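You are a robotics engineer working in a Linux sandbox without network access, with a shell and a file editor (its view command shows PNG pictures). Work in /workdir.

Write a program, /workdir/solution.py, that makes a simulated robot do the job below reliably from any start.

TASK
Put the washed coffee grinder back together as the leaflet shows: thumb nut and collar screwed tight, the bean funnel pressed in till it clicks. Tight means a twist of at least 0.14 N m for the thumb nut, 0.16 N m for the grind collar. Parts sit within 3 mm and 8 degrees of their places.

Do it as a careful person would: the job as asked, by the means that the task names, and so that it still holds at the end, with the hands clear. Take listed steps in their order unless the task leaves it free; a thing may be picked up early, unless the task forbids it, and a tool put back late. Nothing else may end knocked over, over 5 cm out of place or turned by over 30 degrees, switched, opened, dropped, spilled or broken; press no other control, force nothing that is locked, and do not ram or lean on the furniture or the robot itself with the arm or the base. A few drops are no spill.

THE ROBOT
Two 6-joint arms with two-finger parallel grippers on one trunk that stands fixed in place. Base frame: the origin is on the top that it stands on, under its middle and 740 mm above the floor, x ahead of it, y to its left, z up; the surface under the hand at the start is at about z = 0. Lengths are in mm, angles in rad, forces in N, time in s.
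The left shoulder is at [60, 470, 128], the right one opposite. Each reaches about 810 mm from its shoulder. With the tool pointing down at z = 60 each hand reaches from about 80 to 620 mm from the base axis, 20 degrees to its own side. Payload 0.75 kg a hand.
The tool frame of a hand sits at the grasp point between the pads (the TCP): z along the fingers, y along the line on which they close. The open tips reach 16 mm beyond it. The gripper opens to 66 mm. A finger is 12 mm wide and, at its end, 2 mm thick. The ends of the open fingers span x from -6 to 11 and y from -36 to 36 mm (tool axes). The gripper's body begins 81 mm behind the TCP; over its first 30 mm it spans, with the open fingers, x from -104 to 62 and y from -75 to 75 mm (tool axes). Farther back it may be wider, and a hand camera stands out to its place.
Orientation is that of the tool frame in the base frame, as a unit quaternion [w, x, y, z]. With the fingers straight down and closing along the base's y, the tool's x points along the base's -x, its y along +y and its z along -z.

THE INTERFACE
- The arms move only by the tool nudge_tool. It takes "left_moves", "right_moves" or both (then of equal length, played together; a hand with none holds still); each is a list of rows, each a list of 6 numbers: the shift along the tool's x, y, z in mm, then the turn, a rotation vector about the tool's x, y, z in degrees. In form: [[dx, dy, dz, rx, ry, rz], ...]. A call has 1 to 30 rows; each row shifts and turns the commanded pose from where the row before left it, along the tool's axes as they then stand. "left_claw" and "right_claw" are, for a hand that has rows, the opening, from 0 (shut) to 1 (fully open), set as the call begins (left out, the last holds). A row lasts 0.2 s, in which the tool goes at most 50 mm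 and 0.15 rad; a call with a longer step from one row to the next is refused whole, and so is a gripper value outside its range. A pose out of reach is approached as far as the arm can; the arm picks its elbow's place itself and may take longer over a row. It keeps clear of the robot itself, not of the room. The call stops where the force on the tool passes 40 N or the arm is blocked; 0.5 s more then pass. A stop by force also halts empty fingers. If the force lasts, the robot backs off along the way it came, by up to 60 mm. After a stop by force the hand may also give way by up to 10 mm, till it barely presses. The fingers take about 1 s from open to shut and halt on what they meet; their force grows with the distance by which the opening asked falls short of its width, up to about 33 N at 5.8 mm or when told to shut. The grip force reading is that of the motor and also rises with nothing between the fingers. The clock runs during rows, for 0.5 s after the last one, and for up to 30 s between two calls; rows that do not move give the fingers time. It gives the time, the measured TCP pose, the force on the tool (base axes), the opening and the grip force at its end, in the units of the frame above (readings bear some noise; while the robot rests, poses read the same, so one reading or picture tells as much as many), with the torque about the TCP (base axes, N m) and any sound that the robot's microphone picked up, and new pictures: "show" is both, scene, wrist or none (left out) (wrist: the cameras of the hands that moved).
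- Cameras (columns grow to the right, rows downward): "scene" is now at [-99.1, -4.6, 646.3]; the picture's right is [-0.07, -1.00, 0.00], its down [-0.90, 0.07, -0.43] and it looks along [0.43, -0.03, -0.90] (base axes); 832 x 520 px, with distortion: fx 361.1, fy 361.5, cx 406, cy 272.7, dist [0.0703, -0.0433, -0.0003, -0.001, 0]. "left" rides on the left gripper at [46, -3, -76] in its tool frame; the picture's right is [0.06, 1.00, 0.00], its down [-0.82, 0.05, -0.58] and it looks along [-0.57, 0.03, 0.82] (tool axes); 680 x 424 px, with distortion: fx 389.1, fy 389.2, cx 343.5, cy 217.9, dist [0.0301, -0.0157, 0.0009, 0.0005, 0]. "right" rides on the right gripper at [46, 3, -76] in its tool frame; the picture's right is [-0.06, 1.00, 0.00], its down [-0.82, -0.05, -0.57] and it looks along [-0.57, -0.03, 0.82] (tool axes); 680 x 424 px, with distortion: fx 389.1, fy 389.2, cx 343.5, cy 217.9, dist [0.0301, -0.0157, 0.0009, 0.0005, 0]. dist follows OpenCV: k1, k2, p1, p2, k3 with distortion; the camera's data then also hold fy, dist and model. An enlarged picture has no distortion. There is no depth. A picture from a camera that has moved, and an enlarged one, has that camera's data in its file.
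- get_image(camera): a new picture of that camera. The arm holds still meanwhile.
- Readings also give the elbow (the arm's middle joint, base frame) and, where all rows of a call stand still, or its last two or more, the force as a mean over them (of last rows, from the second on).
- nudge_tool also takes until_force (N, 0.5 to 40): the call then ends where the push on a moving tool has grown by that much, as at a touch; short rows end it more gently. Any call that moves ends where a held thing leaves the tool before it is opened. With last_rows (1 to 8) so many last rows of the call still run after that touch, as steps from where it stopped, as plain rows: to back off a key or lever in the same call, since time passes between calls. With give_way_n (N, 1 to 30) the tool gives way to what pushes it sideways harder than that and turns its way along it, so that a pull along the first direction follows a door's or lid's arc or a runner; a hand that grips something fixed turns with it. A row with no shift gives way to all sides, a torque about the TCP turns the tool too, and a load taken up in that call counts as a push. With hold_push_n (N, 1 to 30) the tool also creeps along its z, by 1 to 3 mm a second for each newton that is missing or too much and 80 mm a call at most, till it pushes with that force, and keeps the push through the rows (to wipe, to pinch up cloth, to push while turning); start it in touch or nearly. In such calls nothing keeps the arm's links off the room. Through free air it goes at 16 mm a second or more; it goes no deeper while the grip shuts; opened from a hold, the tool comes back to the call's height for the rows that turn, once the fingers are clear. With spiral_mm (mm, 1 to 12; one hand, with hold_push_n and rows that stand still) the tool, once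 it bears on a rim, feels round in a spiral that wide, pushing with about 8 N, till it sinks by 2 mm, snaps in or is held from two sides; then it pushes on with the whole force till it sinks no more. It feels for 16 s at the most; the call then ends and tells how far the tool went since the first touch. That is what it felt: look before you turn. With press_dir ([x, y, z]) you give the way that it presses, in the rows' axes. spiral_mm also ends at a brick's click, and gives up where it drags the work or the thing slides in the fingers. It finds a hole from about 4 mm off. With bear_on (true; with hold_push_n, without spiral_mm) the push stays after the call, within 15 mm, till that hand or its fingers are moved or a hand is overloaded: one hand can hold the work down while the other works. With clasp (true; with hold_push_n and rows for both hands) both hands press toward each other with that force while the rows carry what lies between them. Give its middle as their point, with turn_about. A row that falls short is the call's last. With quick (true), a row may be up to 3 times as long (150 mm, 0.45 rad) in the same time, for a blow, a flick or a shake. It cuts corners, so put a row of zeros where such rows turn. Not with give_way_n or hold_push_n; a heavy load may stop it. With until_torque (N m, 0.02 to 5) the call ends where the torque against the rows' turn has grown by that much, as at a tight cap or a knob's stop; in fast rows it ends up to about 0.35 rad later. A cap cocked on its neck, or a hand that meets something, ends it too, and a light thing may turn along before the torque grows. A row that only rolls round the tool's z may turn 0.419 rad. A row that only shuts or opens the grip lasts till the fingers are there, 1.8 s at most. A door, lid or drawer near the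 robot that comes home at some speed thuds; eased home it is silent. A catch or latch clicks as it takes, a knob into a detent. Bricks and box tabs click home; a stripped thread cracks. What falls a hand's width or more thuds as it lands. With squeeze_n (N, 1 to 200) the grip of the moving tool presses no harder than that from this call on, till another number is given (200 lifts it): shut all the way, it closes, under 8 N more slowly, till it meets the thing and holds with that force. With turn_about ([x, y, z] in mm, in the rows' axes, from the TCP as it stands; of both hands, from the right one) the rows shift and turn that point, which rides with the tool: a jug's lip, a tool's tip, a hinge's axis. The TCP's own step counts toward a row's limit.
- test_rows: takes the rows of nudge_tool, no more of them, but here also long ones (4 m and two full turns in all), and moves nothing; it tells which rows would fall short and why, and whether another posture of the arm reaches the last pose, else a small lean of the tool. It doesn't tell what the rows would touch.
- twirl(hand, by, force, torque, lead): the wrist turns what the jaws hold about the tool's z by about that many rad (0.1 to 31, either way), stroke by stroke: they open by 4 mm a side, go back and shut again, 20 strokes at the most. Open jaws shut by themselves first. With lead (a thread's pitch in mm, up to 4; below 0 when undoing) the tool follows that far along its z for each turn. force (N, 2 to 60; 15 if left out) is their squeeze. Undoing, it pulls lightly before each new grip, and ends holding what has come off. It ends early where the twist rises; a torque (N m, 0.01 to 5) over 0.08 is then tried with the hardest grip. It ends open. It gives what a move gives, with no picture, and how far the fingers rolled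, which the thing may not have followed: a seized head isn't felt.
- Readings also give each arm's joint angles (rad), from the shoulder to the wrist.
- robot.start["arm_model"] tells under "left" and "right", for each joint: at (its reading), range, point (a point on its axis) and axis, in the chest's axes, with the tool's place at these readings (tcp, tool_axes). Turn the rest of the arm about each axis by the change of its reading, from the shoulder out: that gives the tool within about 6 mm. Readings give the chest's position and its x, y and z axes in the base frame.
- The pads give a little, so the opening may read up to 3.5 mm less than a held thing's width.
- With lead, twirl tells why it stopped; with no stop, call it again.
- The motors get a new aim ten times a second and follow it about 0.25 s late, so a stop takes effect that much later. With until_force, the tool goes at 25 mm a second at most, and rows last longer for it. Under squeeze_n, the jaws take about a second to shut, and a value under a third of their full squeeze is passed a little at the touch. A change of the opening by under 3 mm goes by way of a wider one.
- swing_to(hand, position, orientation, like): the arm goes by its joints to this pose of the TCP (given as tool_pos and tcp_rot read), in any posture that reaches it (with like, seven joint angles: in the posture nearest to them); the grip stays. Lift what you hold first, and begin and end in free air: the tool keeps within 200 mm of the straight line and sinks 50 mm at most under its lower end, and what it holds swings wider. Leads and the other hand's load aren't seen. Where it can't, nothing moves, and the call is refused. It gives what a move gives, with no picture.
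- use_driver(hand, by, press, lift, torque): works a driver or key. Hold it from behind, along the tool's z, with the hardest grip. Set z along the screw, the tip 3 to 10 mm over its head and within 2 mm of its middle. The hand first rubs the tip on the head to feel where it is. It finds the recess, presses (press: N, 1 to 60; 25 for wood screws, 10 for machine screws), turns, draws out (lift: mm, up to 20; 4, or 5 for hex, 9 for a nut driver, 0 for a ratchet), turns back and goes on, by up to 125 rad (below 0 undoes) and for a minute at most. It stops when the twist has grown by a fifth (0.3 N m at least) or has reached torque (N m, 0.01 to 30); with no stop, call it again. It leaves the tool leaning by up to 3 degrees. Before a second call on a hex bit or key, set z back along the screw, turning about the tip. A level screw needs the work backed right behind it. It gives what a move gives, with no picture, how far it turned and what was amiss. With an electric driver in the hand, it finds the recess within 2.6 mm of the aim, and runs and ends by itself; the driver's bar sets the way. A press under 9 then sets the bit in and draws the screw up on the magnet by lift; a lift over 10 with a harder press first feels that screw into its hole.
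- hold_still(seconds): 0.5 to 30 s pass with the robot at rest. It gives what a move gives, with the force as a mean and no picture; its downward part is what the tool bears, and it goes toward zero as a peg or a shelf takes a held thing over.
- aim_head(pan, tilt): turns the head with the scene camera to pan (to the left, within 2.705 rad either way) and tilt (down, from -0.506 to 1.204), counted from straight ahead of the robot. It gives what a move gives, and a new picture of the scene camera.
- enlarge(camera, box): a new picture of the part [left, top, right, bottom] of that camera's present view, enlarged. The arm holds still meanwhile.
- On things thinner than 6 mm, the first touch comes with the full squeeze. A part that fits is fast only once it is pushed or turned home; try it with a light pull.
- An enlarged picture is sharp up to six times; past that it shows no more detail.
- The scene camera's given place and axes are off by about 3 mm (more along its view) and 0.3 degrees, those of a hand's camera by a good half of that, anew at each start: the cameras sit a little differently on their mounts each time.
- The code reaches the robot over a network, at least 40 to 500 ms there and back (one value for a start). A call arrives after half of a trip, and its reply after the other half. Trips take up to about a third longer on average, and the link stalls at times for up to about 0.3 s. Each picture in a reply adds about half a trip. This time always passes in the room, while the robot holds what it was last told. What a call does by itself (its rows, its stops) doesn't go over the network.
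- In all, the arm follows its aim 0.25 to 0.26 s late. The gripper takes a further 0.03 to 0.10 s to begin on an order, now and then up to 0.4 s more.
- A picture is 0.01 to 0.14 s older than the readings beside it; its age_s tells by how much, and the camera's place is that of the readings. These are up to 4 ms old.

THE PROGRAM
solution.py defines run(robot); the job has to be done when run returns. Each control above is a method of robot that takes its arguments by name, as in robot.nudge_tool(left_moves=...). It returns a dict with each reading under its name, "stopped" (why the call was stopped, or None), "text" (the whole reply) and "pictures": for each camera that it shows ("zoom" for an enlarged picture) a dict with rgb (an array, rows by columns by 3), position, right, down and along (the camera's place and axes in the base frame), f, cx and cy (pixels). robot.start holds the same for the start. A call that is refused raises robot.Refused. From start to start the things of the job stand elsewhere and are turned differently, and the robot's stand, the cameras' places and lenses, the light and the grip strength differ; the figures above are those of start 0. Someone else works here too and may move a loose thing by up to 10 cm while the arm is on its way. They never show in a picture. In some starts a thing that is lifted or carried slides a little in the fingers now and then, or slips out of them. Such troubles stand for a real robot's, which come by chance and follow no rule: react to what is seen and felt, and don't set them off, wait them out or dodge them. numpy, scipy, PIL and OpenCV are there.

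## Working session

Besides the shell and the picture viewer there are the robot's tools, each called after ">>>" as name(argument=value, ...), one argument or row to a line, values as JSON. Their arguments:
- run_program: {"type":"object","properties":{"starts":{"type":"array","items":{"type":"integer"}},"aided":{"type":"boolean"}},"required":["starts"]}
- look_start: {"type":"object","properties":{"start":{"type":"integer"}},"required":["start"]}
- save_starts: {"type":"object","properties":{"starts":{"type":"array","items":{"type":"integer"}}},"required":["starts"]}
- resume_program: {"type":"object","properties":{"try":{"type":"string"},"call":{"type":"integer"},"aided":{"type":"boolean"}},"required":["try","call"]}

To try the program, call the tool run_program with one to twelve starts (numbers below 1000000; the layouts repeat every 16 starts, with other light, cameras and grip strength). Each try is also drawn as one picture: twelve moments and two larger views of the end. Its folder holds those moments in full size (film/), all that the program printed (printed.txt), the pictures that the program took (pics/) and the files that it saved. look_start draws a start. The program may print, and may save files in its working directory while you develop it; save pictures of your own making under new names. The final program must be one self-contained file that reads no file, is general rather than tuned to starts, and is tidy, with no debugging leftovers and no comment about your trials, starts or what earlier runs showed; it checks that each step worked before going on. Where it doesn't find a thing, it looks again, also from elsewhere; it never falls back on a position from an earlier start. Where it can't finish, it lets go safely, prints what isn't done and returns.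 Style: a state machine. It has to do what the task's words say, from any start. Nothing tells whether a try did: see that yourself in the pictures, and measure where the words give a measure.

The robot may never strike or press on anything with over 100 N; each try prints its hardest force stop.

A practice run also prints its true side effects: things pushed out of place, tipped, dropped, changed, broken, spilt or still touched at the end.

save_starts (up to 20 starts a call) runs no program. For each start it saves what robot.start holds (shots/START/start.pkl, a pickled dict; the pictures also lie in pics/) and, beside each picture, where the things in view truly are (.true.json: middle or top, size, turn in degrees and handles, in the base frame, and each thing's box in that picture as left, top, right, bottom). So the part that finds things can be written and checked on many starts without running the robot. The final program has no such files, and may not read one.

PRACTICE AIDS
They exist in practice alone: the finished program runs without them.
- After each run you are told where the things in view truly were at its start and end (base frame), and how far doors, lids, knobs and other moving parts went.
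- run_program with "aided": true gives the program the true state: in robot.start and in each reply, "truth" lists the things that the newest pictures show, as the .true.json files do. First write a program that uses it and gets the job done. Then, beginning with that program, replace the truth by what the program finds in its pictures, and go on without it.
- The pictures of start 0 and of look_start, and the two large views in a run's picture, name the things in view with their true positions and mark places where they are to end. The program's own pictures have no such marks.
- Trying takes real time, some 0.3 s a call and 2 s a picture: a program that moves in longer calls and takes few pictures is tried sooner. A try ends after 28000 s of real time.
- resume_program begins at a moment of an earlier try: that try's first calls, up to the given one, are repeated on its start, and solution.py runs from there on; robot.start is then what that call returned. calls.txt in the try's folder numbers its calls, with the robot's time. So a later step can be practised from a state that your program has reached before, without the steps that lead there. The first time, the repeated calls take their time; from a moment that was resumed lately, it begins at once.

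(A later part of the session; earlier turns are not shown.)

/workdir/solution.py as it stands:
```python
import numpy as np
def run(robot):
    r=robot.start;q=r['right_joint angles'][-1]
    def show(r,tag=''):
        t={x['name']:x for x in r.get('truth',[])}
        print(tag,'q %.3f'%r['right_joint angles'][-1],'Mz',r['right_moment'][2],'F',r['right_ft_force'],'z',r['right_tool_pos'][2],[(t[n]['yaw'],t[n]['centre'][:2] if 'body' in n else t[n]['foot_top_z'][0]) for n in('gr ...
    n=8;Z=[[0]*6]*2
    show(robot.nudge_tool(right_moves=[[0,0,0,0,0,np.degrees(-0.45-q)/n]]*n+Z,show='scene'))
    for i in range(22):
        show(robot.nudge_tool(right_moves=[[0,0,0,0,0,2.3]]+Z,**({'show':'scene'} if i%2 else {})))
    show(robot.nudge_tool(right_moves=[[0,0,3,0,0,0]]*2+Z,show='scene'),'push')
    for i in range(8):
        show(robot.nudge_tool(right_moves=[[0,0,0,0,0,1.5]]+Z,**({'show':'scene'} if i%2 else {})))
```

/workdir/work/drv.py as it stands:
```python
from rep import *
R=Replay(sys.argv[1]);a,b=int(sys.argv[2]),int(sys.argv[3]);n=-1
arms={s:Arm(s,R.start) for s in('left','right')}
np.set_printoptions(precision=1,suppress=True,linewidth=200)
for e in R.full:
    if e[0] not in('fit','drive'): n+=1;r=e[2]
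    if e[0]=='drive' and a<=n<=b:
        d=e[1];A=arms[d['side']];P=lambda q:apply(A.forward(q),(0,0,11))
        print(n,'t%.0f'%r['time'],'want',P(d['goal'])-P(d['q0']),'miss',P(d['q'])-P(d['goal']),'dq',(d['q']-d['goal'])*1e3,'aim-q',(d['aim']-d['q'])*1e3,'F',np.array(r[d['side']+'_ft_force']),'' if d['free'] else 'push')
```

>>> resume_program(
  try="014_start44",
  call=379,
  aided=true,
)

```text
start 44: the program ran to its end; ended at 792 s after 32 calls; force stops 0; side effects: grinder collar is still touched; picture: runs/015_start44/film.png
truly, at the start (base frame, mm): dosing cup middle [107.0, -126.0, 31.0], turned -102.0 degrees; grounds chute middle [360.0, 102.0, 22.0], turned -14.0 degrees; sweeper wheel middle [142.0, 58.0, 5.0], turned 159.0 degrees; cone burr middle [348.0, 335.0, 11.0], turned -151.0 degrees; ring burr middle [434.0, 131.0, 12.0], turned -144.0 degrees; silicone seal middle [153.0, 303.0, 5.0], turned 48.0 degrees; finger guard middle [267.0, -363.0, 28.0], turned 51.0 degrees; funnel lid middle [461.0, -258.0, 16.0], turned 133.0 degrees; thumb nut middle [282.0, 184.0, 7.0], turned 72.0 degrees; grind collar middle [424.0, 304.0, 27.0], turned 82.0 degrees; bean funnel middle [236.0, -213.0, 40.0], turned 108.0 degrees; grinder body middle [325.0, -60.0, 99.0], turned -90.0 degrees; leaflet middle [599.0, 240.0, 133.0], turned -90.0 degrees
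truly, at the end (base frame, mm): dosing cup middle [259.0, -53.0, 47.0], turned -29.0 degrees; grounds chute middle [280.0, -53.0, 121.0], turned -93.0 degrees; sweeper wheel middle [358.0, -57.0, 160.0], turned 87.0 degrees; cone burr middle [358.0, -57.0, 175.0], turned 176.0 degrees; ring burr middle [357.0, -57.0, 180.0], turned 87.0 degrees; silicone seal middle [153.0, 303.0, 5.0], turned 48.0 degrees; finger guard middle [267.0, -363.0, 28.0], turned 51.0 degrees; funnel lid middle [461.0, -258.0, 16.0], turned 133.0 degrees; thumb nut middle [358.0, -57.0, 193.0], turned 126.0 degrees; grind collar middle [358.0, -57.0, 188.0], turned 158.0 degrees; bean funnel middle [236.0, -213.0, 40.0], turned 108.0 degrees; grinder body middle [323.0, -55.0, 99.0], turned -93.0 degrees; leaflet middle [599.0, 240.0, 133.0], turned -90.0 degrees
 -0.311 Mz 0.15 F [-5.6, -9.2, -9.1] z 205.3 [(180.0, 161.0), (-90.0, [325.0, -60.0])]  
 q -0.272 Mz 0.18 F [1.8, 2.7, -1.2] z 205.3 [(178.0, 161.0), (-90.0, [325.0, -60.0])]  
 q -0.234 Mz 0.22 F [0.9, -0.3, -3.0] z 205.3 [(175.0, 161.0), (-90.0, [325.0, -60.0])]  
 q -0.195 Mz 0.29 F [-6.6, -10.4, -9.8] z 205.3 [(173.0, 161.0), (-90.0, [325.0, -60.0])]  
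 q -0.164 Mz 0.27 F [-7.3, -11.0, -9.7] z 205.3 [(171.0, 161.0), (-90.0, [325.0, -60.0])]  
 q -0.126 Mz 0.31 F [-7.0, -11.7, -10.7] z 205.2 [(169.0, 161.0), (-90.0, [325.0, -60.0])]  
 q -0.086 Mz 0.31 F [2.4, 1.2, -0.5] z 205.1 [(167.0, 161.0), (-90.0, [325.0, -60.0])]  
 q -0.047 Mz 0.3 F [-1.5, -5.3, -5.1] z 205.2 [(165.0, 161.0), (-90.0, [325.0, -60.0])]  
 q -0.007 Mz 0.37 F [6.9, 8.4, 4.1] z 205.1 [(162.0, 161.0), (-90.0, [325.0, -60.0])]  
 q 0.031 Mz 0.35 F [-8.3, -12.4, -12.2] z 205.2 [(160.0, 161.0), (-90.0, [325.0, -60.0])]  
 q 0.031 Mz 0.73 F [2.6, -0.4, 0.1] z 205.1 [(160.0, 161.0), (-90.0, [325.0, -60.0])]  
 q 0.072 Mz 0.74 F [-1.6, -6.2, -6.2] z 205.1 [(160.0, 161.0), (-90.0, [325.0, -60.0])]  
 q 0.112 Mz 0.74 F [-4.0, -8.7, -6.2] z 205.1 [(160.0, 161.0), (-90.0, [325.0, -60.0])]  
 q 0.140 Mz 0.81 F [6.7, 6.6, 7.0] z 205.2 [(160.0, 161.0), (-90.0, [325.0, -60.0])]  
 q 0.169 Mz 0.95 F [4.4, 2.1, 6.8] z 205.0 [(160.0, 161.0), (-90.0, [325.0, -60.0])]  
 q 0.243 Mz 0.66 F [3.3, 3.7, 5.7] z 205.0 [(159.0, 161.0), (-91.0, [324.0, -58.0])]  
 q 0.276 Mz 0.69 F [3.1, 2.7, 5.1] z 204.9 [(159.0, 161.0), (-92.0, [324.0, -57.0])]  
 q 0.319 Mz 0.75 F [-2.1, -4.1, 1.3] z 205.0 [(158.0, 161.0), (-92.0, [323.0, -56.0])]  
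 q 0.384 Mz 0.4 F [-5.0, -8.4, -3.9] z 205.0 [(158.0, 161.0), (-93.0, [323.0, -55.0])]  
push q 0.405 Mz 0.25 F [3.2, 5.6, 12.7] z 204.9 [(158.0, 161.0), (-93.0, [323.0, -55.0])]  
 q 0.422 Mz 0.36 F [3.9, 6.8, 12.6] z 205.0 [(158.0, 161.0), (-93.0, [323.0, -55.0])]  
 q 0.435 Mz 0.52 F [3.6, 3.4, 8.9] z 205.0 [(158.0, 161.0), (-93.0, [323.0, -55.0])]  
 q 0.440 Mz 0.64 F [-8.0, -12.8, 0.7] z 205.1 [(158.0, 161.0), (-93.0, [323.0, -55.0])]  
 q 0.468 Mz 0.67 F [-2.5, -5.0, 1.3] z 205.0 [(158.0, 161.0), (-93.0, [323.0, -55.0])]  
 q 0.487 Mz 0.73 F [-2.7, -3.7, 2.3] z 205.0 [(158.0, 161.0), (-93.0, [323.0, -55.0])]  
 q 0.503 Mz 0.74 F [-3.8, -5.3, 1.2] z 204.9 [(158.0, 161.0), (-93.0, [323.0, -55.0])]  
 q 0.546 Mz 0.61 F [-1.9, -3.7, 2.0] z 204.7 [(158.0, 161.0), (-93.0, [323.0, -55.0])]  
 q 0.569 Mz 0.71 F [-2.6, -4.7, 0.3] z 204.6 [(158.0, 161.0), (-93.0, [323.0, -55.0])]
```

```bash
cd /workdir; sed -i "s/-0.45-q)\/n/0.9-q)\/n/; s/n=8;/n=12;/; s/'grind collar'/'thumb nut'/; s/range(22)/range(30)/; s/range(8)/range(0)/" solution.py; grep -E "^#24[6-9] " runs/014_start38/trace.txt | cut -c1-150
```

```text
#248 510s    gap 0 -> 22.3 30.9
#249 512s -- screw
```

>>> resume_program(
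  try="014_start38",
  call=249,
  aided=true,
)

```text
start 38: the program ran to its end; ended at 559 s after 32 calls; force stops 0; side effects: grinder nut is still touched; picture: runs/016_start38/film.png
truly, at the start (base frame, mm): dosing cup middle [209.0, -197.0, 31.0], turned -97.0 degrees; grounds chute middle [321.0, 90.0, 22.0], turned -80.0 degrees; sweeper wheel middle [213.0, -13.0, 5.0], turned 51.0 degrees; cone burr middle [474.0, 263.0, 11.0], turned -35.0 degrees; ring burr middle [454.0, 333.0, 12.0], turned 103.0 degrees; silicone seal middle [328.0, 206.0, 5.0], turned 16.0 degrees; finger guard middle [570.0, -214.0, 28.0], turned -172.0 degrees; funnel lid middle [447.0, -482.0, 16.0], turned 9.0 degrees; thumb nut middle [175.0, 252.0, 7.0], turned 102.0 degrees; grind collar middle [425.0, 74.0, 27.0], turned -33.0 degrees; bean funnel middle [338.0, -289.0, 40.0], turned -75.0 degrees; grinder body middle [375.0, -60.0, 99.0], turned -90.0 degrees
truly, at the end (base frame, mm): dosing cup middle [312.0, -59.0, 47.0], turned -141.0 degrees; grounds chute middle [332.0, -59.0, 121.0], turned -90.0 degrees; sweeper wheel middle [410.0, -60.0, 160.0], turned 90.0 degrees; cone burr middle [410.0, -60.0, 175.0], turned -90.0 degrees; ring burr middle [454.0, 333.0, 12.0], turned 103.0 degrees; silicone seal middle [328.0, 206.0, 5.0], turned 16.0 degrees; finger guard middle [570.0, -214.0, 28.0], turned -172.0 degrees; funnel lid middle [447.0, -482.0, 16.0], turned 9.0 degrees; thumb nut middle [410.0, -60.0, 193.0], turned 21.0 degrees; grind collar middle [425.0, 74.0, 27.0], turned -33.0 degrees; bean funnel middle [338.0, -289.0, 40.0], turned -75.0 degrees; grinder body middle [375.0, -60.0, 99.0], turned -90.0 degrees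; leaflet middle [637.0, 239.0, 133.0], turned -88.0 degrees
.0, -60.0])]  
 q 1.059 Mz 0.04 F [13.2, 15.1, 9.9] z 206.7 [(61.0, 186.0), (-90.0, [375.0, -60.0])]  
 q 1.094 Mz 0.02 F [-0.2, -0.3, -3.0] z 206.7 [(59.0, 186.0), (-90.0, [375.0, -60.0])]  
 q 1.138 Mz 0.03 F [13.2, 14.0, 10.4] z 206.7 [(57.0, 186.0), (-90.0, [375.0, -60.0])]  
 q 1.176 Mz 0.1 F [13.3, 14.5, 10.8] z 206.6 [(54.0, 186.0), (-90.0, [375.0, -60.0])]  
 q 1.218 Mz -0.01 F [8.0, 8.9, 4.9] z 206.7 [(52.0, 186.0), (-90.0, [375.0, -60.0])]  
 q 1.258 Mz 0.09 F [11.4, 13.8, 10.0] z 206.6 [(50.0, 186.0), (-90.0, [375.0, -60.0])]  
 q 1.293 Mz 0.11 F [12.1, 13.6, 10.2] z 206.6 [(47.0, 186.0), (-90.0, [375.0, -60.0])]  
 q 1.330 Mz 0.13 F [5.1, 5.2, 2.2] z 206.6 [(45.0, 186.0), (-90.0, [375.0, -60.0])]  
 q 1.374 Mz 0.13 F [13.7, 14.8, 9.9] z 206.6 [(43.0, 186.0), (-90.0, [375.0, -60.0])]  
 q 1.407 Mz 0.16 F [13.8, 15.0, 10.6] z 206.6 [(41.0, 186.0), (-90.0, [375.0, -60.0])]  
 q 1.447 Mz 0.12 F [-4.2, -5.1, -8.6] z 206.6 [(39.0, 186.0), (-90.0, [375.0, -60.0])]  
 q 1.482 Mz 0.21 F [13.7, 15.2, 8.6] z 206.5 [(37.0, 186.0), (-90.0, [375.0, -60.0])]  
 q 1.524 Mz 0.16 F [-3.6, -3.7, -7.2] z 206.5 [(35.0, 186.0), (-90.0, [375.0, -60.0])]  
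 q 1.562 Mz 0.25 F [-9.9, -11.5, -14.8] z 206.5 [(33.0, 186.0), (-90.0, [375.0, -60.0])]  
 q 1.597 Mz 0.22 F [-9.1, -12.2, -13.3] z 206.5 [(31.0, 186.0), (-90.0, [375.0, -60.0])]  
 q 1.632 Mz 0.24 F [1.9, 0.5, -3.7] z 206.5 [(29.0, 186.0), (-90.0, [375.0, -60.0])]  
 q 1.676 Mz 0.23 F [-10.5, -12.7, -13.2] z 206.5 [(27.0, 186.0), (-90.0, [375.0, -60.0])]  
 q 1.710 Mz 0.32 F [10.8, 10.8, 6.2] z 206.6 [(25.0, 186.0), (-90.0, [375.0, -60.0])]  
 q 1.754 Mz 0.32 F [10.6, 10.3, 6.0] z 206.5 [(23.0, 186.0), (-90.0, [375.0, -60.0])]  
 q 1.791 Mz 0.3 F [-10.5, -12.8, -13.2] z 206.5 [(21.0, 186.0), (-90.0, [375.0, -60.0])]  
 q 1.819 Mz 0.44 F [12.5, 12.8, 7.3] z 206.6 [(21.0, 186.0), (-90.0, [375.0, -60.0])]  
 q 1.866 Mz 0.4 F [-0.6, -2.6, -4.6] z 206.7 [(21.0, 186.0), (-90.0, [375.0, -60.0])]  
 q 1.906 Mz 0.39 F [8.3, 8.9, 3.6] z 206.6 [(21.0, 186.0), (-90.0, [375.0, -60.0])]  
 q 1.944 Mz 0.36 F [4.0, 4.1, -1.7] z 206.6 [(21.0, 186.0), (-90.0, [375.0, -60.0])]  
 q 1.984 Mz 0.32 F [-6.8, -9.6, -12.4] z 206.6 [(21.0, 186.0), (-90.0, [375.0, -60.0])]  
 q 2.033 Mz 0.35 F [9.1, 10.4, 2.2] z 206.6 [(21.0, 186.0), (-90.0, [375.0, -60.0])]  
 q 2.068 Mz 0.3 F [-7.3, -8.2, -14.0] z 206.6 [(21.0, 186.0), (-90.0, [375.0, -60.0])]  
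push q 2.105 Mz -0.07 F [12.6, 15.6, 11.9] z 206.4 [(21.0, 186.0), (-90.0, [375.0, -60.0])]
```

```bash
cd /workdir; p(){ awk -v a=$2 -v b=$3 '{n=substr($1,2)+0} n>=a&&n<=b' runs/$1/trace.txt | cut -c1-${4:-150}; }; declare -f p > work/p.sh; p 014_start35 236 243; python work/drv.py 014_start35 240 243; p 014_start35 480 495 | grep -v " fit "; echo; p 014_start43 44 48;  p 014_start43 56 60; echo; p 014_start44 274 287; echo; p 014_start46 55 68
```

```text
#237 452s    gap 0 -> 41.8 32.4
#239 455s    fit ring burr  0.81 n208 s0 [ 0.  -0.2  0.2 -0.1  0.2 -0.5]
#239 455s    fit ring burr wide 0.86 n217 s1 [ 0.1 -0.1  0.2 -0.1  0.2 -3.7]
#239 455s -- set_down
#241 464s    fit ring burr  0.80 n216 s0 [ 0.  -0.1 -0.1 -0.1 -0.1  0.1]
#241 464s    fit ring burr wide 0.80 n216 s0 [ 0.1 -0.1 -0.1 -0.1 -0.1  0.3]
#242 466s    !! {'right hand out of reach, approached as far as the arm can': "row 2 (row 2: the arm would meet the robot's body; short by 7.0 mm and 
#242 466s TROUBLE set_down the arm was stopped
#242 466s    TRUTH ring burr [-150.1  202. ] [30.0, 54.0] yaw -49.0 tilt 1 | body [225.0, 40.0, 99.0] -90.0 0
#242 466s -- recover
#242 466s -- put_back
#242 466s -- set_down
240 t463 want [-288.6  156.2    6.8] miss [ 1.8 -0.3  1.5] dq [ -3.2   1.5 -14.4  27.2  14.5 -34.9] aim-q [  5.2  -8.9  29.2 -19.5 -18.6  27. ] F [-0.1 -1.5  2.7] 
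242 t466 want [ -1.6   0.4 -26. ] miss [ 2.4 -0.8 23.9] dq [  -4.6  -32.9  -27.2   85.    45.5 -107.8] aim-q [0. 0. 0. 0. 0. 0.] F [-0.4 -6.4  2. ] 
243 t473 want [  -3.9 -482.6    4.1] miss [ 7.  -1.6 -2.8] dq [ -9.9 -11.6  34.3 -33.7 -33.5  33.3] aim-q [ 14.4   3.  -16.1  22.5  21.  -13.2] F [ 2.8 -4.5 -0.5] 
#484 898s    aligned [  0.    0.1 291.2]
#484 898s -- insert
#485 899s    push 2 [ -0.4  -0.6 288. ] F [4.4, -9.3, 6.3] M [0.23, 0.09, -0.02] gap 20.2
#486 901s    push 2 [ -0.2  -1.  282.2] F [5.0, -10.1, 6.5] M [0.2, -0.02, 0.01] gap 20.2
#487 902s    !! {'heard': 'pop'}
#487 902s    push 2 [ -0.3  -0.8 277.6] F [5.2, -9.4, 6.6] M [0.27, 0.21, 0.0] gap 20.2
#487 902s -- click_in
#488 904s    push 2 [ -0.6  -0.4 277.5] F [5.4, -10.0, 7.3] M [0.24, 0.19, 0.01] gap 20.2
#489 905s    !! {'heard': 'snap'}
#489 905s    push 2 [ -0.3  -0.5 277.2] F [5.0, -9.9, 9.5] M [0.28, 0.16, 0.04] gap 20.2
#489 905s -- let_go
#490 906s    push 2 [  0.2  -0.8 277.5] F [3.4, -8.0, 3.4] M [0.27, 0.18, -0.06] gap 20.2
#491 908s    gap 28 -> 28.3 0.0
#492 910s -- check
#494 911s    seated funnel lid [ 0.1 -0.3  0. ] tilt 0.4
#494 911s    TRUTH funnel lid [-0.1 -1. ] [278.0, 309.0] yaw -108.0 tilt 0 | body [225.0, 40.0, 99.0] -90.0 0
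#494 911s -- choose
#494 911s -- finish

#44 130s ===== grounds chute left at [348.1 143.7] lean 24 skew [0. 0. 0.] rest None
#44 130s -- approach
#45 132s    gap 41.8 -> 42.2 0.0
#47 137s    fit grounds chute  0.62 n119 s1 [ 0.4  2.9  2.2  0.3 -0.   0.2]
#47 137s    fit grounds chute wide 0.62 n117 s0 [ 0.3  3.  -0.4 -0.   0.1  0.2]
#47 137s    fit sweeper wheel  0.28 n52 s0 [ 0.1  0.   0.  -0.   0.  -0.1]
#47 137s TROUBLE approach the sweeper wheel is not where it was seen
#47 137s    TRUTH grounds chute [115. 203.] [0.0, 44.0] yaw -102.0 tilt 0 | body [275.0, -60.0, 99.0] -90.0 0
#47 137s -- recover
#48 139s    gap 42.2 -> 42.2 0.1
#57 147s    fit grinder body  0.80 n581 s0 [ 0.1  0.  -0.1 -0.  -0.  -0. ]
#57 147s    fit grounds chute  0.73 n81 s0 [-0.  0. -0.  0. -0.  0.]
#57 147s    fit cone burr  0.74 n41 s0 [ 0.  -0.  -0.   0.  -0.  -0.1]
#57 147s    fit thumb nut  0.89 n46 s0 [-0. -0. -0.  0. -0. -0.]
#57 147s    fit ring burr  0.65 n78 s0 [ 0.  -0.  -0.  -0.   0.   0.1]
#57 147s    fit grind collar  0.78 n149 s0 [-0.  -0.   0.1  0.  -0.   0. ]
#57 147s    fit silicone seal  0.96 n80 s0 [-0. -0.  0.  0. -0. -0.]
#57 147s    fit bean funnel  0.56 n388 s0 [ 0.1 -0.  -0.1  0.   0.   0. ]
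#57 147s    fit finger guard  0.67 n158 s0 [ 0. -0. -0.  0. -0. -0.]
#57 147s    fit funnel lid  0.67 n116 s0 [ 0.1 -0.1 -0.1  0.   0.   0. ]
#57 147s    fit sweeper wheel  0.71 n112 s0 [-0.   0.   0.   0.  -0.  -0.1]
#57 147s    missing [] True
#57 147s -- calibrate
#57 147s -- seek
#57 147s -- choose
#57 147s ===== grounds chute left at [348.4 143.9] lean 0 skew [0. 0. 0.] rest [190.  80.]
#57 147s -- approach
#59 179s    fit grounds chute  0.64 n114 s0 [ 0.9 -0.8  0.1 -0.1 -0.  -0.1]
#59 179s    fit grounds chute wide 0.65 n114 s0 [ 0.9 -0.8  0.1 -0.   0.  -0.1]
#59 179s    fit sweeper wheel  0.28 n61 s0 [-0.1 -0.1  0.   0.  -0.  -0.2]
#59 179s TROUBLE approach the sweeper wheel is not where it was seen
#59 179s    TRUTH grounds chute [115. 203.] [0.0, 44.0] yaw -102.0 tilt 0 | body [275.0, -60.0, 99.0] -90.0 0
#59 179s -- recover
#60 181s    gap 42.2 -> 42.2 0.0

#274 539s    gap 61.8 -> 61.4 0.1
#276 543s    fit ring burr  0.77 n125 s0 [-0.4  0.5 -0.7  0.1  0.1 -0.5]
#276 543s    fit ring burr wide 0.77 n125 s0 [-0.4  0.4 -0.7  0.1  0.  -0.5]
#276 543s    fit ring burr  0.84 n125 s0 [ 0.  -0.  -0.  -0.  -0.   0.1]
#276 543s    fit grind collar  0.97 n1 s0 [-0.2 -0.  -0.1 -0.   0.   0.1]
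#276 543s ===== ring burr left at [439.9 128.7] lean 32 skew [0. 0. 0.] rest None
#276 543s -- hover
#278 553s    fit ring burr  0.08 n182 s1 [-0.8  0.5 -1.3  0.1  0.1 -0. ]
#278 553s    fit ring burr wide 0.11 n209 s7 [13.4 -5.4  2.7 -0.3 -0.2 -0.1]
#278 553s TROUBLE hover the ring burr is not where it was seen
#278 553s    TRUTH ring burr [ 65.9 247. ] [0.0, 23.0] yaw -144.0 tilt 0 | body [325.0, -60.0, 99.0] -90.0 0
#278 553s -- recover
#279 554s    gap 61.4 -> 61.4 0.0
#280 557s -- choose
#280 557s -- survey

#55 127s    gap 41.8 -> 41.3 0.0
#57 132s    fit grounds chute  0.72 n103 s2 [ 2.  -3.   0.7 -0.2 -0.2  0. ]
#57 132s    fit grounds chute wide 0.92 n103 s1 [ 1.8 -3.6 -1.6  0.3 -0.1 -0.3]
#57 132s    fit grind collar  0.22 n7 s0 [-0.4 -0.  -0.1  0.   0.  -0. ]
#57 132s -- hover
#59 135s    fit grounds chute  0.01 n108 s0 [ 0.  0. -0.  0.  0.  0.]
#59 135s    fit grounds chute wide 0.11 n115 s0 [-2.1  1.  -0.   0.  -0.   3. ]
#59 135s TROUBLE hover the grounds chute is not where it was seen
#59 135s    TRUTH grounds chute [ 72. 498.] [0.0, 44.0] yaw 94.0 tilt 0 | body [375.0, 40.0, 99.0] -90.0 0
#59 135s -- recover
#60 148s    gap 41.3 -> 41.3 0.0
#61 151s -- choose
#61 151s -- survey
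```

```bash
cd /workdir && source work/p.sh; p 014_start44 398 404 130; p 014_start44 418 478 130 | grep -vE "wide|-- " | head -70
```

```text
#398 778s    gap 70.8 -> 66.0 0.1
#399 780s -- check
#400 781s    fit grinder body  0.89 n89 s8 [-2.7  9.9  0.1  1.   0.4 -4.5]
#400 781s    fit grind collar  0.71 n250 s6 [-0.8  0.5  1.5 -0.9 -0.9 -0.1]
#400 781s    fit grind collar wide 0.73 n251 s0 [-1.1  0.4  1.8 -1.1 -0.7  0. ]
#400 781s    seated grind collar [-0.1  0.2  1.1] tilt 0.9
#400 781s    TRUTH grind collar [0.  0.1] [161.0, 215.0] yaw 164.0 tilt 0 | body [322.0, -52.0, 99.0] -95.0 0
#400 781s -- choose
#401 793s ===== silicone seal left at [158.2 301.5] lean 32 skew [0. 0. 0.] rest None
#401 793s -- approach
#402 795s    gap 21.2 -> 21.6 0.1
#404 800s    fit silicone seal  0.93 n94 s0 [ 1.7  0.1 -0.3 -0.  -0.3  0. ]
#404 800s    fit silicone seal wide 0.93 n94 s0 [ 1.7  0.  -0.4  0.  -0.   0. ]
#404 800s -- hover
#419 825s    fit silicone seal  0.83 n160 s0 [ 0.1 -0.1  0.  -0.1 -0.2  0. ]
#419 825s    fit grinder body  0.27 n30 s0 [ 0.  0.  0.  0. -0. -0.]
#419 825s    fit grind collar  0.49 n117 s3 [ 0.4  0.4 -1.6  0.1  0.1  0.1]
#419 825s    fit ring burr  0.11 n11 s0 [ 0. -0.  0.  0. -0. -0.]
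#419 825s    sighted [ -0.1  -1.1 224.2] doubt 0.52
#419 825s    TRUTH silicone seal [ 4.  -3.9] [221.0, 231.0] yaw -180.0 tilt 1 | body [322.0, -52.0, 99.0] -95.0 0
#422 829s    aligned [  0.2   0.3 218.5]
#423 830s    push 2 [  0.6   0.5 217.9] F [7.3, -14.1, 6.7] M [0.2, 0.19, 0.02] gap 6.8
#424 836s    push 13 [  0.3   1.  218. ] F [-1.0, 3.1, -2.6] M [-0.21, -0.22, -0.02] gap 6.8
#425 842s    push 13 [  0.4   0.6 217.8] F [1.5, -4.3, -0.7] M [-0.17, -0.23, -0.03] gap 6.6
#426 849s    push 13 [  2.1  -1.1 218. ] F [7.2, -12.7, 5.3] M [0.13, -0.07, 0.05] gap 6.6
#428 851s    fit silicone seal  0.86 n160 s0 [ 0.2 -0.1 -0.1 -0.6 -0.6 -0. ]
#428 851s    fit grinder body  0.39 n35 s0 [ 0.1  0.1 -0.1  0.   0.   0. ]
#428 851s    fit grind collar  0.51 n113 s0 [ 0.1  0.1 -0.2 -0.   0.   0. ]
#428 851s    fit ring burr  0.03 n6 s0 [-0.  0. -0. -0.  0.  0.]
#428 851s    sighted [  2.9  -1.3 227. ] doubt 0.52
#428 851s    TRUTH silicone seal [ 7.  -3.9] [223.0, 233.0] yaw -180.0 tilt 1 | body [322.0, -52.0, 99.0] -95.0 0
#430 854s    fit silicone seal  0.88 n160 s0 [ 0.1 -0.   0.  -0.1 -0.  -0. ]
#430 854s    fit grinder body  0.34 n28 s0 [-0.  0. -0.  0.  0. -0.]
#430 854s    fit grind collar  0.49 n113 s0 [-0.  -0.1  0.1 -0.   0.  -0. ]
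#430 854s    sighted [  0.2  -0.3 223.7] doubt 0.46
#430 854s    TRUTH silicone seal [ 4.  -2.9] [220.0, 230.0] yaw 180.0 tilt 0 | body [322.0, -52.0, 99.0] -95.0 0
#433 858s    aligned [ -0.4  -0.1 221.2]
#434 859s    push 2 [  0.5  -0.6 218.3] F [-0.7, 0.0, -3.0] M [-0.23, -0.16, -0.01] gap 6.6
#435 861s    push 2 [  0.9  -0.7 218.4] F [3.0, -6.2, 7.9] M [0.23, 0.0, 0.07] gap 6.6
#436 867s    push 13 [  0.1   0.5 218.5] F [3.8, -8.3, 4.2] M [0.19, 0.11, 0.01] gap 6.6
#437 872s    push 13 [  1.1  -1.  218.2] F [7.3, -15.2, 8.0] M [0.29, 0.05, 0.05] gap 6.6
#438 879s    push 13 [  1.5  -1.6 218.4] F [4.7, -9.7, 2.9] M [-0.19, -0.22, 0.01] gap 6.6
#440 882s    fit silicone seal  0.90 n163 s0 [ 0.1 -0.1 -0.3 -0.8 -0.1 -0. ]
#440 882s    fit grinder body  0.29 n28 s0 [ 0.  0.  0.  0. -0. -0.]
#440 882s    fit grind collar  0.51 n114 s1 [-0.3  0.3 -0.5  0.   0.   0. ]
#440 882s    fit ring burr  0.20 n10 s0 [ 0. -0.  0.  0. -0. -0.]
#440 882s    sighted [  1.8  -1.7 221.7] doubt 0.50
#440 882s    TRUTH silicone seal [ 6.  -4.9] [217.0, 228.0] yaw 180.0 tilt 1 | body [322.0, -52.0, 99.0] -95.0 0
#442 884s    fit silicone seal  0.85 n164 s0 [ 0. -0. -0. -0. -0. -0.]
#442 884s    fit grinder body  0.31 n38 s0 [ 0.1 -0.   0.1 -0.  -0.  -0. ]
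#442 884s    fit grind collar  0.47 n117 s0 [ 0.1 -0.   0.  -0.1  0.   0. ]
#442 884s    sighted [ -0.5  -0.8 225.9] doubt 0.46
#442 884s    TRUTH silicone seal [ 4.  -3.9] [222.0, 232.0] yaw 180.0 tilt 1 | body [322.0, -52.0, 99.0] -95.0 0
#445 888s    aligned [  0.1   0.3 220.7]
#446 890s    push 2 [  0.4   0.1 218.9] F [6.0, -10.4, 5.2] M [0.22, 0.2, 0.0] gap 6.6
#447 896s    push 13 [  1.1  -0.7 218.7] F [-3.2, 4.4, -3.6] M [-0.23, -0.18, -0.05] gap 6.6
#448 902s    push 13 [  1.3  -1.1 218.7] F [6.0, -11.4, 5.2] M [0.11, -0.09, 0.01] gap 6.6
#449 909s    push 13 [  1.4  -1.4 218.8] F [7.0, -12.9, 6.4] M [0.12, -0.04, 0.04] gap 6.6
#451 911s    fit silicone seal  0.88 n162 s0 [ 0.1 -0.  -0.2 -0.5 -0.1 -0. ]
#451 911s    fit grinder body  0.31 n38 s0 [ 0.1 -0.2  0.3 -0.  -0.  -0. ]
#451 911s    fit grind collar  0.49 n113 s0 [-0.  -0.1 -0.  -0.  -0.  -0. ]
#451 911s    fit ring burr  0.13 n9 s0 [ 0. -0.  0.  0. -0. -0.]
#451 911s    sighted [  2.3  -1.8 223. ] doubt 0.50
#451 911s    TRUTH silicone seal [ 6.  -4.9] [219.0, 229.0] yaw 180.0 tilt 1 | body [322.0, -52.0, 99.0] -95.0 0
#453 914s    fit silicone seal  0.83 n162 s0 [ 0.  -0.   0.  -0.  -0.1 -0. ]
#453 914s    fit grinder body  0.35 n33 s0 [-0.   0.  -0.1  0.  -0.   0. ]
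#453 914s    sighted [ -1.3  -0.5 224.6] doubt 0.50
#453 914s    TRUTH silicone seal [ 3.  -3.9] [221.0, 231.0] yaw 179.0 tilt 1 | body [322.0, -52.0, 99.0] -95.0 0
#454 916s    aligned [ -0.2  -0.5 218.5]
#455 917s    push 2 [ -0.1  -0.9 218.5] F [7.7, -12.1, 7.6] M [0.2, 0.22, -0.01] gap 6.6
#456 923s    push 13 [ -0.1  -1.4 218.3] F [5.1, -9.0, 4.1] M [-0.16, -0.21, 0.04] gap 6.6
#457 929s    push 13 [ -0.1  -1.1 218.3] F [0.2, 0.2, -0.2] M [-0.29, -0.14, -0.09] gap 6.6
#458 935s    push 13 [  0.5  -2.5 218.4] F [3.8, -7.9, 2.0] M [-0.32, -0.14, -0.06] gap 6.6
#458 935s TROUBLE blocked the silicone seal does not go in
#458 935s    TRUTH silicone seal [ 5.  -5.9] [215.0, 225.0] yaw 179.0 tilt 1 | body [322.0, -52.0, 99.0] -95.0 0
#461 942s    fit silicone seal  0.11 n157 s0 [ 0.1  0.  -0.  -0.  -0.  -0. ]
#463 946s    push 2 [-252.7  -66.6    2.7] F [-1.0, 0.4, 7.3] M [0.29, -0.02, -0.07] gap 5.7
#464 946s    gap 21.2 -> 21.8 0.1
#466 949s    fit silicone seal  0.93 n178 s1 [-1.6 -0.1  2.2 -0.3  0.3 -0.3]
#474 956s    fit grinder body  0.29 n384 s1 [ 0.1  0.3  0.  -0.  -0.  -0.5]
#474 956s    fit grinder body  0.86 n374 s0 [-0. -0. -0. -0. -0. -0.]
#474 956s    fit silicone seal  0.95 n89 s3 [-2.   0.2  0.  -0.   0.   0. ]
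#474 956s    fit bean funnel  0.62 n450 s0 [ 0.1 -0.   0.  -0.  -0.   0. ]
#474 956s    fit finger guard  0.63 n153 s0 [ 0. -0. -0.  0. -0.  0.]
```

```bash
cd /workdir && ls -la . src work && cat build.sh
```

```text
.:
total 48
drwxr-xr-x  9 agent agent 4096 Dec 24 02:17 .
drwxr-xr-x 22 root  root  4096 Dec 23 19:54 ..
drwxr-xr-x  2 agent agent 4096 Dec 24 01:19 __pycache__
-rwxr-xr-x  1 agent agent  145 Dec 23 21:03 build.sh
drwxr-xr-x  2 agent agent 4096 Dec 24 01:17 pics
drwxr-xr-x 57 agent agent 4096 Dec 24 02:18 runs
drwxr-xr-x 18 agent agent 4096 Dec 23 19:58 shots
-rw-r--r--  1 agent agent  894 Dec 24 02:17 solution.py
drwxr-xr-x  2 agent agent 4096 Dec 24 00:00 src
drwxr-xr-x  3 agent agent 4096 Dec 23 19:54 start0
drwxr-xr-x  4 agent agent 4096 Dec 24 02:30 work

src:
total 116
drwxr-xr-x 2 agent agent  4096 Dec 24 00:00 .
drwxr-xr-x 9 agent agent  4096 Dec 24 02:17 ..
-rw-r--r-- 1 agent agent  2305 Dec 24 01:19 a_geom.py
-rw-r--r-- 1 agent agent  7321 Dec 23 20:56 b_shapes.py
-rw-r--r-- 1 agent agent 12025 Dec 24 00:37 c_fit.py
-rw-r--r-- 1 agent agent 10900 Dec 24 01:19 d_models.py
-rw-r--r-- 1 agent agent  2805 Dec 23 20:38 e_belief.py
-rw-r--r-- 1 agent agent  5128 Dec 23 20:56 f_arm.py
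-rw-r--r-- 1 agent agent 12364 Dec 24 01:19 g_rig.py
-rw-r--r-- 1 agent agent 11908 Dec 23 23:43 h_plan.py
-rw-r--r-- 1 agent agent  7189 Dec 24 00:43 i_find.py
-rw-r--r-- 1 agent agent 23579 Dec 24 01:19 j_job.py

work:
total 61520
drwxr-xr-x 4 agent agent     4096 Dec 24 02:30 .
drwxr-xr-x 9 agent agent     4096 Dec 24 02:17 ..
-rw-r--r-- 1 agent agent     1003 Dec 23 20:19 Pbody.pkl
-rw-r--r-- 1 agent agent     1199 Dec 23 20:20 Pbody2.pkl
-rw-r--r-- 1 agent agent      843 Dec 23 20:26 an3.py
-rw-r--r-- 1 agent agent      547 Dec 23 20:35 an4.py
-rw-r--r-- 1 agent agent      757 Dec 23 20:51 an5.py
-rw-r--r-- 1 agent agent     1503 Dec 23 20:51 an6.py
-rw-r--r-- 1 agent agent     3126 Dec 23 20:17 ba.py
-rw-r--r-- 1 agent agent     4630 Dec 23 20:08 base.py
-rw-r--r-- 1 agent agent      743 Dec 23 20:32 chk1.py
-rw-r--r-- 1 agent agent      949 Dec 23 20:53 chk2.py
-rw-r--r-- 1 agent agent      400 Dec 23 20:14 dat.py
-rw-r--r-- 1 agent agent     5636 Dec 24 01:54 dev.py
-rw-r--r-- 1 agent agent  3215035 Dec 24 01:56 drives.pkl
-rw-r--r-- 1 agent agent      585 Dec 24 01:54 drv.py
-rw-r--r-- 1 agent agent     1441 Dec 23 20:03 e1.py
-rw-r--r-- 1 agent agent     2118 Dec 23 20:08 e2.py
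-rw-r--r-- 1 agent agent     1605 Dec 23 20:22 e3.py
-rw-r--r-- 1 agent agent     1276 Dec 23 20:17 fitbody.py
-rw-r--r-- 1 agent agent      823 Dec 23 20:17 fitbody2.py
-rw-r--r-- 1 agent agent     2355 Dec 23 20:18 fitbody3.py
-rw-r--r-- 1 agent agent     3078 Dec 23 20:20 fitbody4.py
-rw-r--r-- 1 agent agent     2000 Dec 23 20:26 fitfinger.py
-rw-r--r-- 1 agent agent      436 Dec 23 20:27 fitfinger2.py
-rw-r--r-- 1 agent agent     2534 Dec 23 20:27 fitfinger3.py
-rw-r--r-- 1 agent agent     3947 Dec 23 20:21 fitparts.py
-rw-r--r-- 1 agent agent     5806 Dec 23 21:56 lay.py
-rw-r--r-- 1 agent agent 55641341 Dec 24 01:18 lidviews.pkl
-rw-r--r-- 1 agent agent  1292273 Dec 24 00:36 m1.png
-rw-r--r-- 1 agent agent  2525395 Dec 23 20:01 m2.png
-rw-r--r-- 1 agent agent      621 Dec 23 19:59 mont.py
-rw-r--r-- 1 agent agent     2568 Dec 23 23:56 o1
-rw-r--r-- 1 agent agent      969 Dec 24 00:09 o1.txt
-rw-r--r-- 1 agent agent     2584 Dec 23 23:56 o2
-rw-r--r-- 1 agent agent      960 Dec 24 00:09 o2.txt
-rw-r--r-- 1 agent agent      105 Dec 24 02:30 p.sh
-rw-r--r-- 1 agent agent      991 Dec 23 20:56 plan1.py
-rw-r--r-- 1 agent agent      823 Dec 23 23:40 plan2.py
-rw-r--r-- 1 agent agent     1107 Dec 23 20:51 plot.py
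-rw-r--r-- 1 agent agent     1678 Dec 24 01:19 rep.py
-rw-r--r-- 1 agent agent      900 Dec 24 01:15 slips.py
drwxr-xr-x 2 agent agent     4096 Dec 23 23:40 src_011
drwxr-xr-x 2 agent agent     4096 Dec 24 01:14 src_013
-rw-r--r-- 1 agent agent      323 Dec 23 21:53 t1.py
-rw-r--r-- 1 agent agent      699 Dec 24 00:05 t10.py
-rw-r--r-- 1 agent agent      970 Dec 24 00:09 t11.py
-rw-r--r-- 1 agent agent     1311 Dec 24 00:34 t12.py
-rw-r--r-- 1 agent agent      962 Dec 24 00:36 t13.py
-rw-r--r-- 1 agent agent     1246 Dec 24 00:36 t14.py
-rw-r--r-- 1 agent agent     1200 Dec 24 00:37 t15.py
-rw-r--r-- 1 agent agent      189 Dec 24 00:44 t16.py
-rw-r--r-- 1 agent agent     1417 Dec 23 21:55 t2.py
-rw-r--r-- 1 agent agent      599 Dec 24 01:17 t20.py
-rw-r--r-- 1 agent agent     1404 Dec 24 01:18 t21.py
-rw-r--r-- 1 agent agent     1522 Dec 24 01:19 t22.py
-rw-r--r-- 1 agent agent      246 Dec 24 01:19 t23.py
-rw-r--r-- 1 agent agent      410 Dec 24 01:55 t24.py
-rw-r--r-- 1 agent agent     1659 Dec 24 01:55 t25.py
-rw-r--r-- 1 agent agent     1076 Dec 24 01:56 t26.py
-rw-r--r-- 1 agent agent     1314 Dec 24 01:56 t27.py
-rw-r--r-- 1 agent agent     1877 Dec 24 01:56 t28.py
-rw-r--r-- 1 agent agent     1765 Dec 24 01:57 t29.py
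-rw-r--r-- 1 agent agent      891 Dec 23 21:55 t3.py
-rw-r--r-- 1 agent agent      650 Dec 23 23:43 t4.py
-rw-r--r-- 1 agent agent      290 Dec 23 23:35 t5.py
-rw-r--r-- 1 agent agent      744 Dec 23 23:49 t6.py
-rw-r--r-- 1 agent agent      322 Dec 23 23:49 t7.py
-rw-r--r-- 1 agent agent     2198 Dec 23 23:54 t8.py
-rw-r--r-- 1 agent agent     1228 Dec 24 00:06 t9.py
-rw-r--r-- 1 agent agent     1709 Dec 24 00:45 trace.txt
-rw-r--r-- 1 agent agent     1143 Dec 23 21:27 vis.py
-rw-r--r-- 1 agent agent     3227 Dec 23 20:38 x1.py
-rw-r--r-- 1 agent agent     1402 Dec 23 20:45 x2.py
-rw-r--r-- 1 agent agent      663 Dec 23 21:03 x3.py
-rw-r--r-- 1 agent agent     2700 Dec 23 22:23 x4.py
-rw-r--r-- 1 agent agent     2546 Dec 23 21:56 x5.py
-rw-r--r-- 1 agent agent      676 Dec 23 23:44 x6.py
#!/bin/bash
cd /workdir; cat src/[a-z]_*.py > solution.py
for f in "$@"; do cat work/$f.py >> solution.py; done
python -m py_compile solution.py
```

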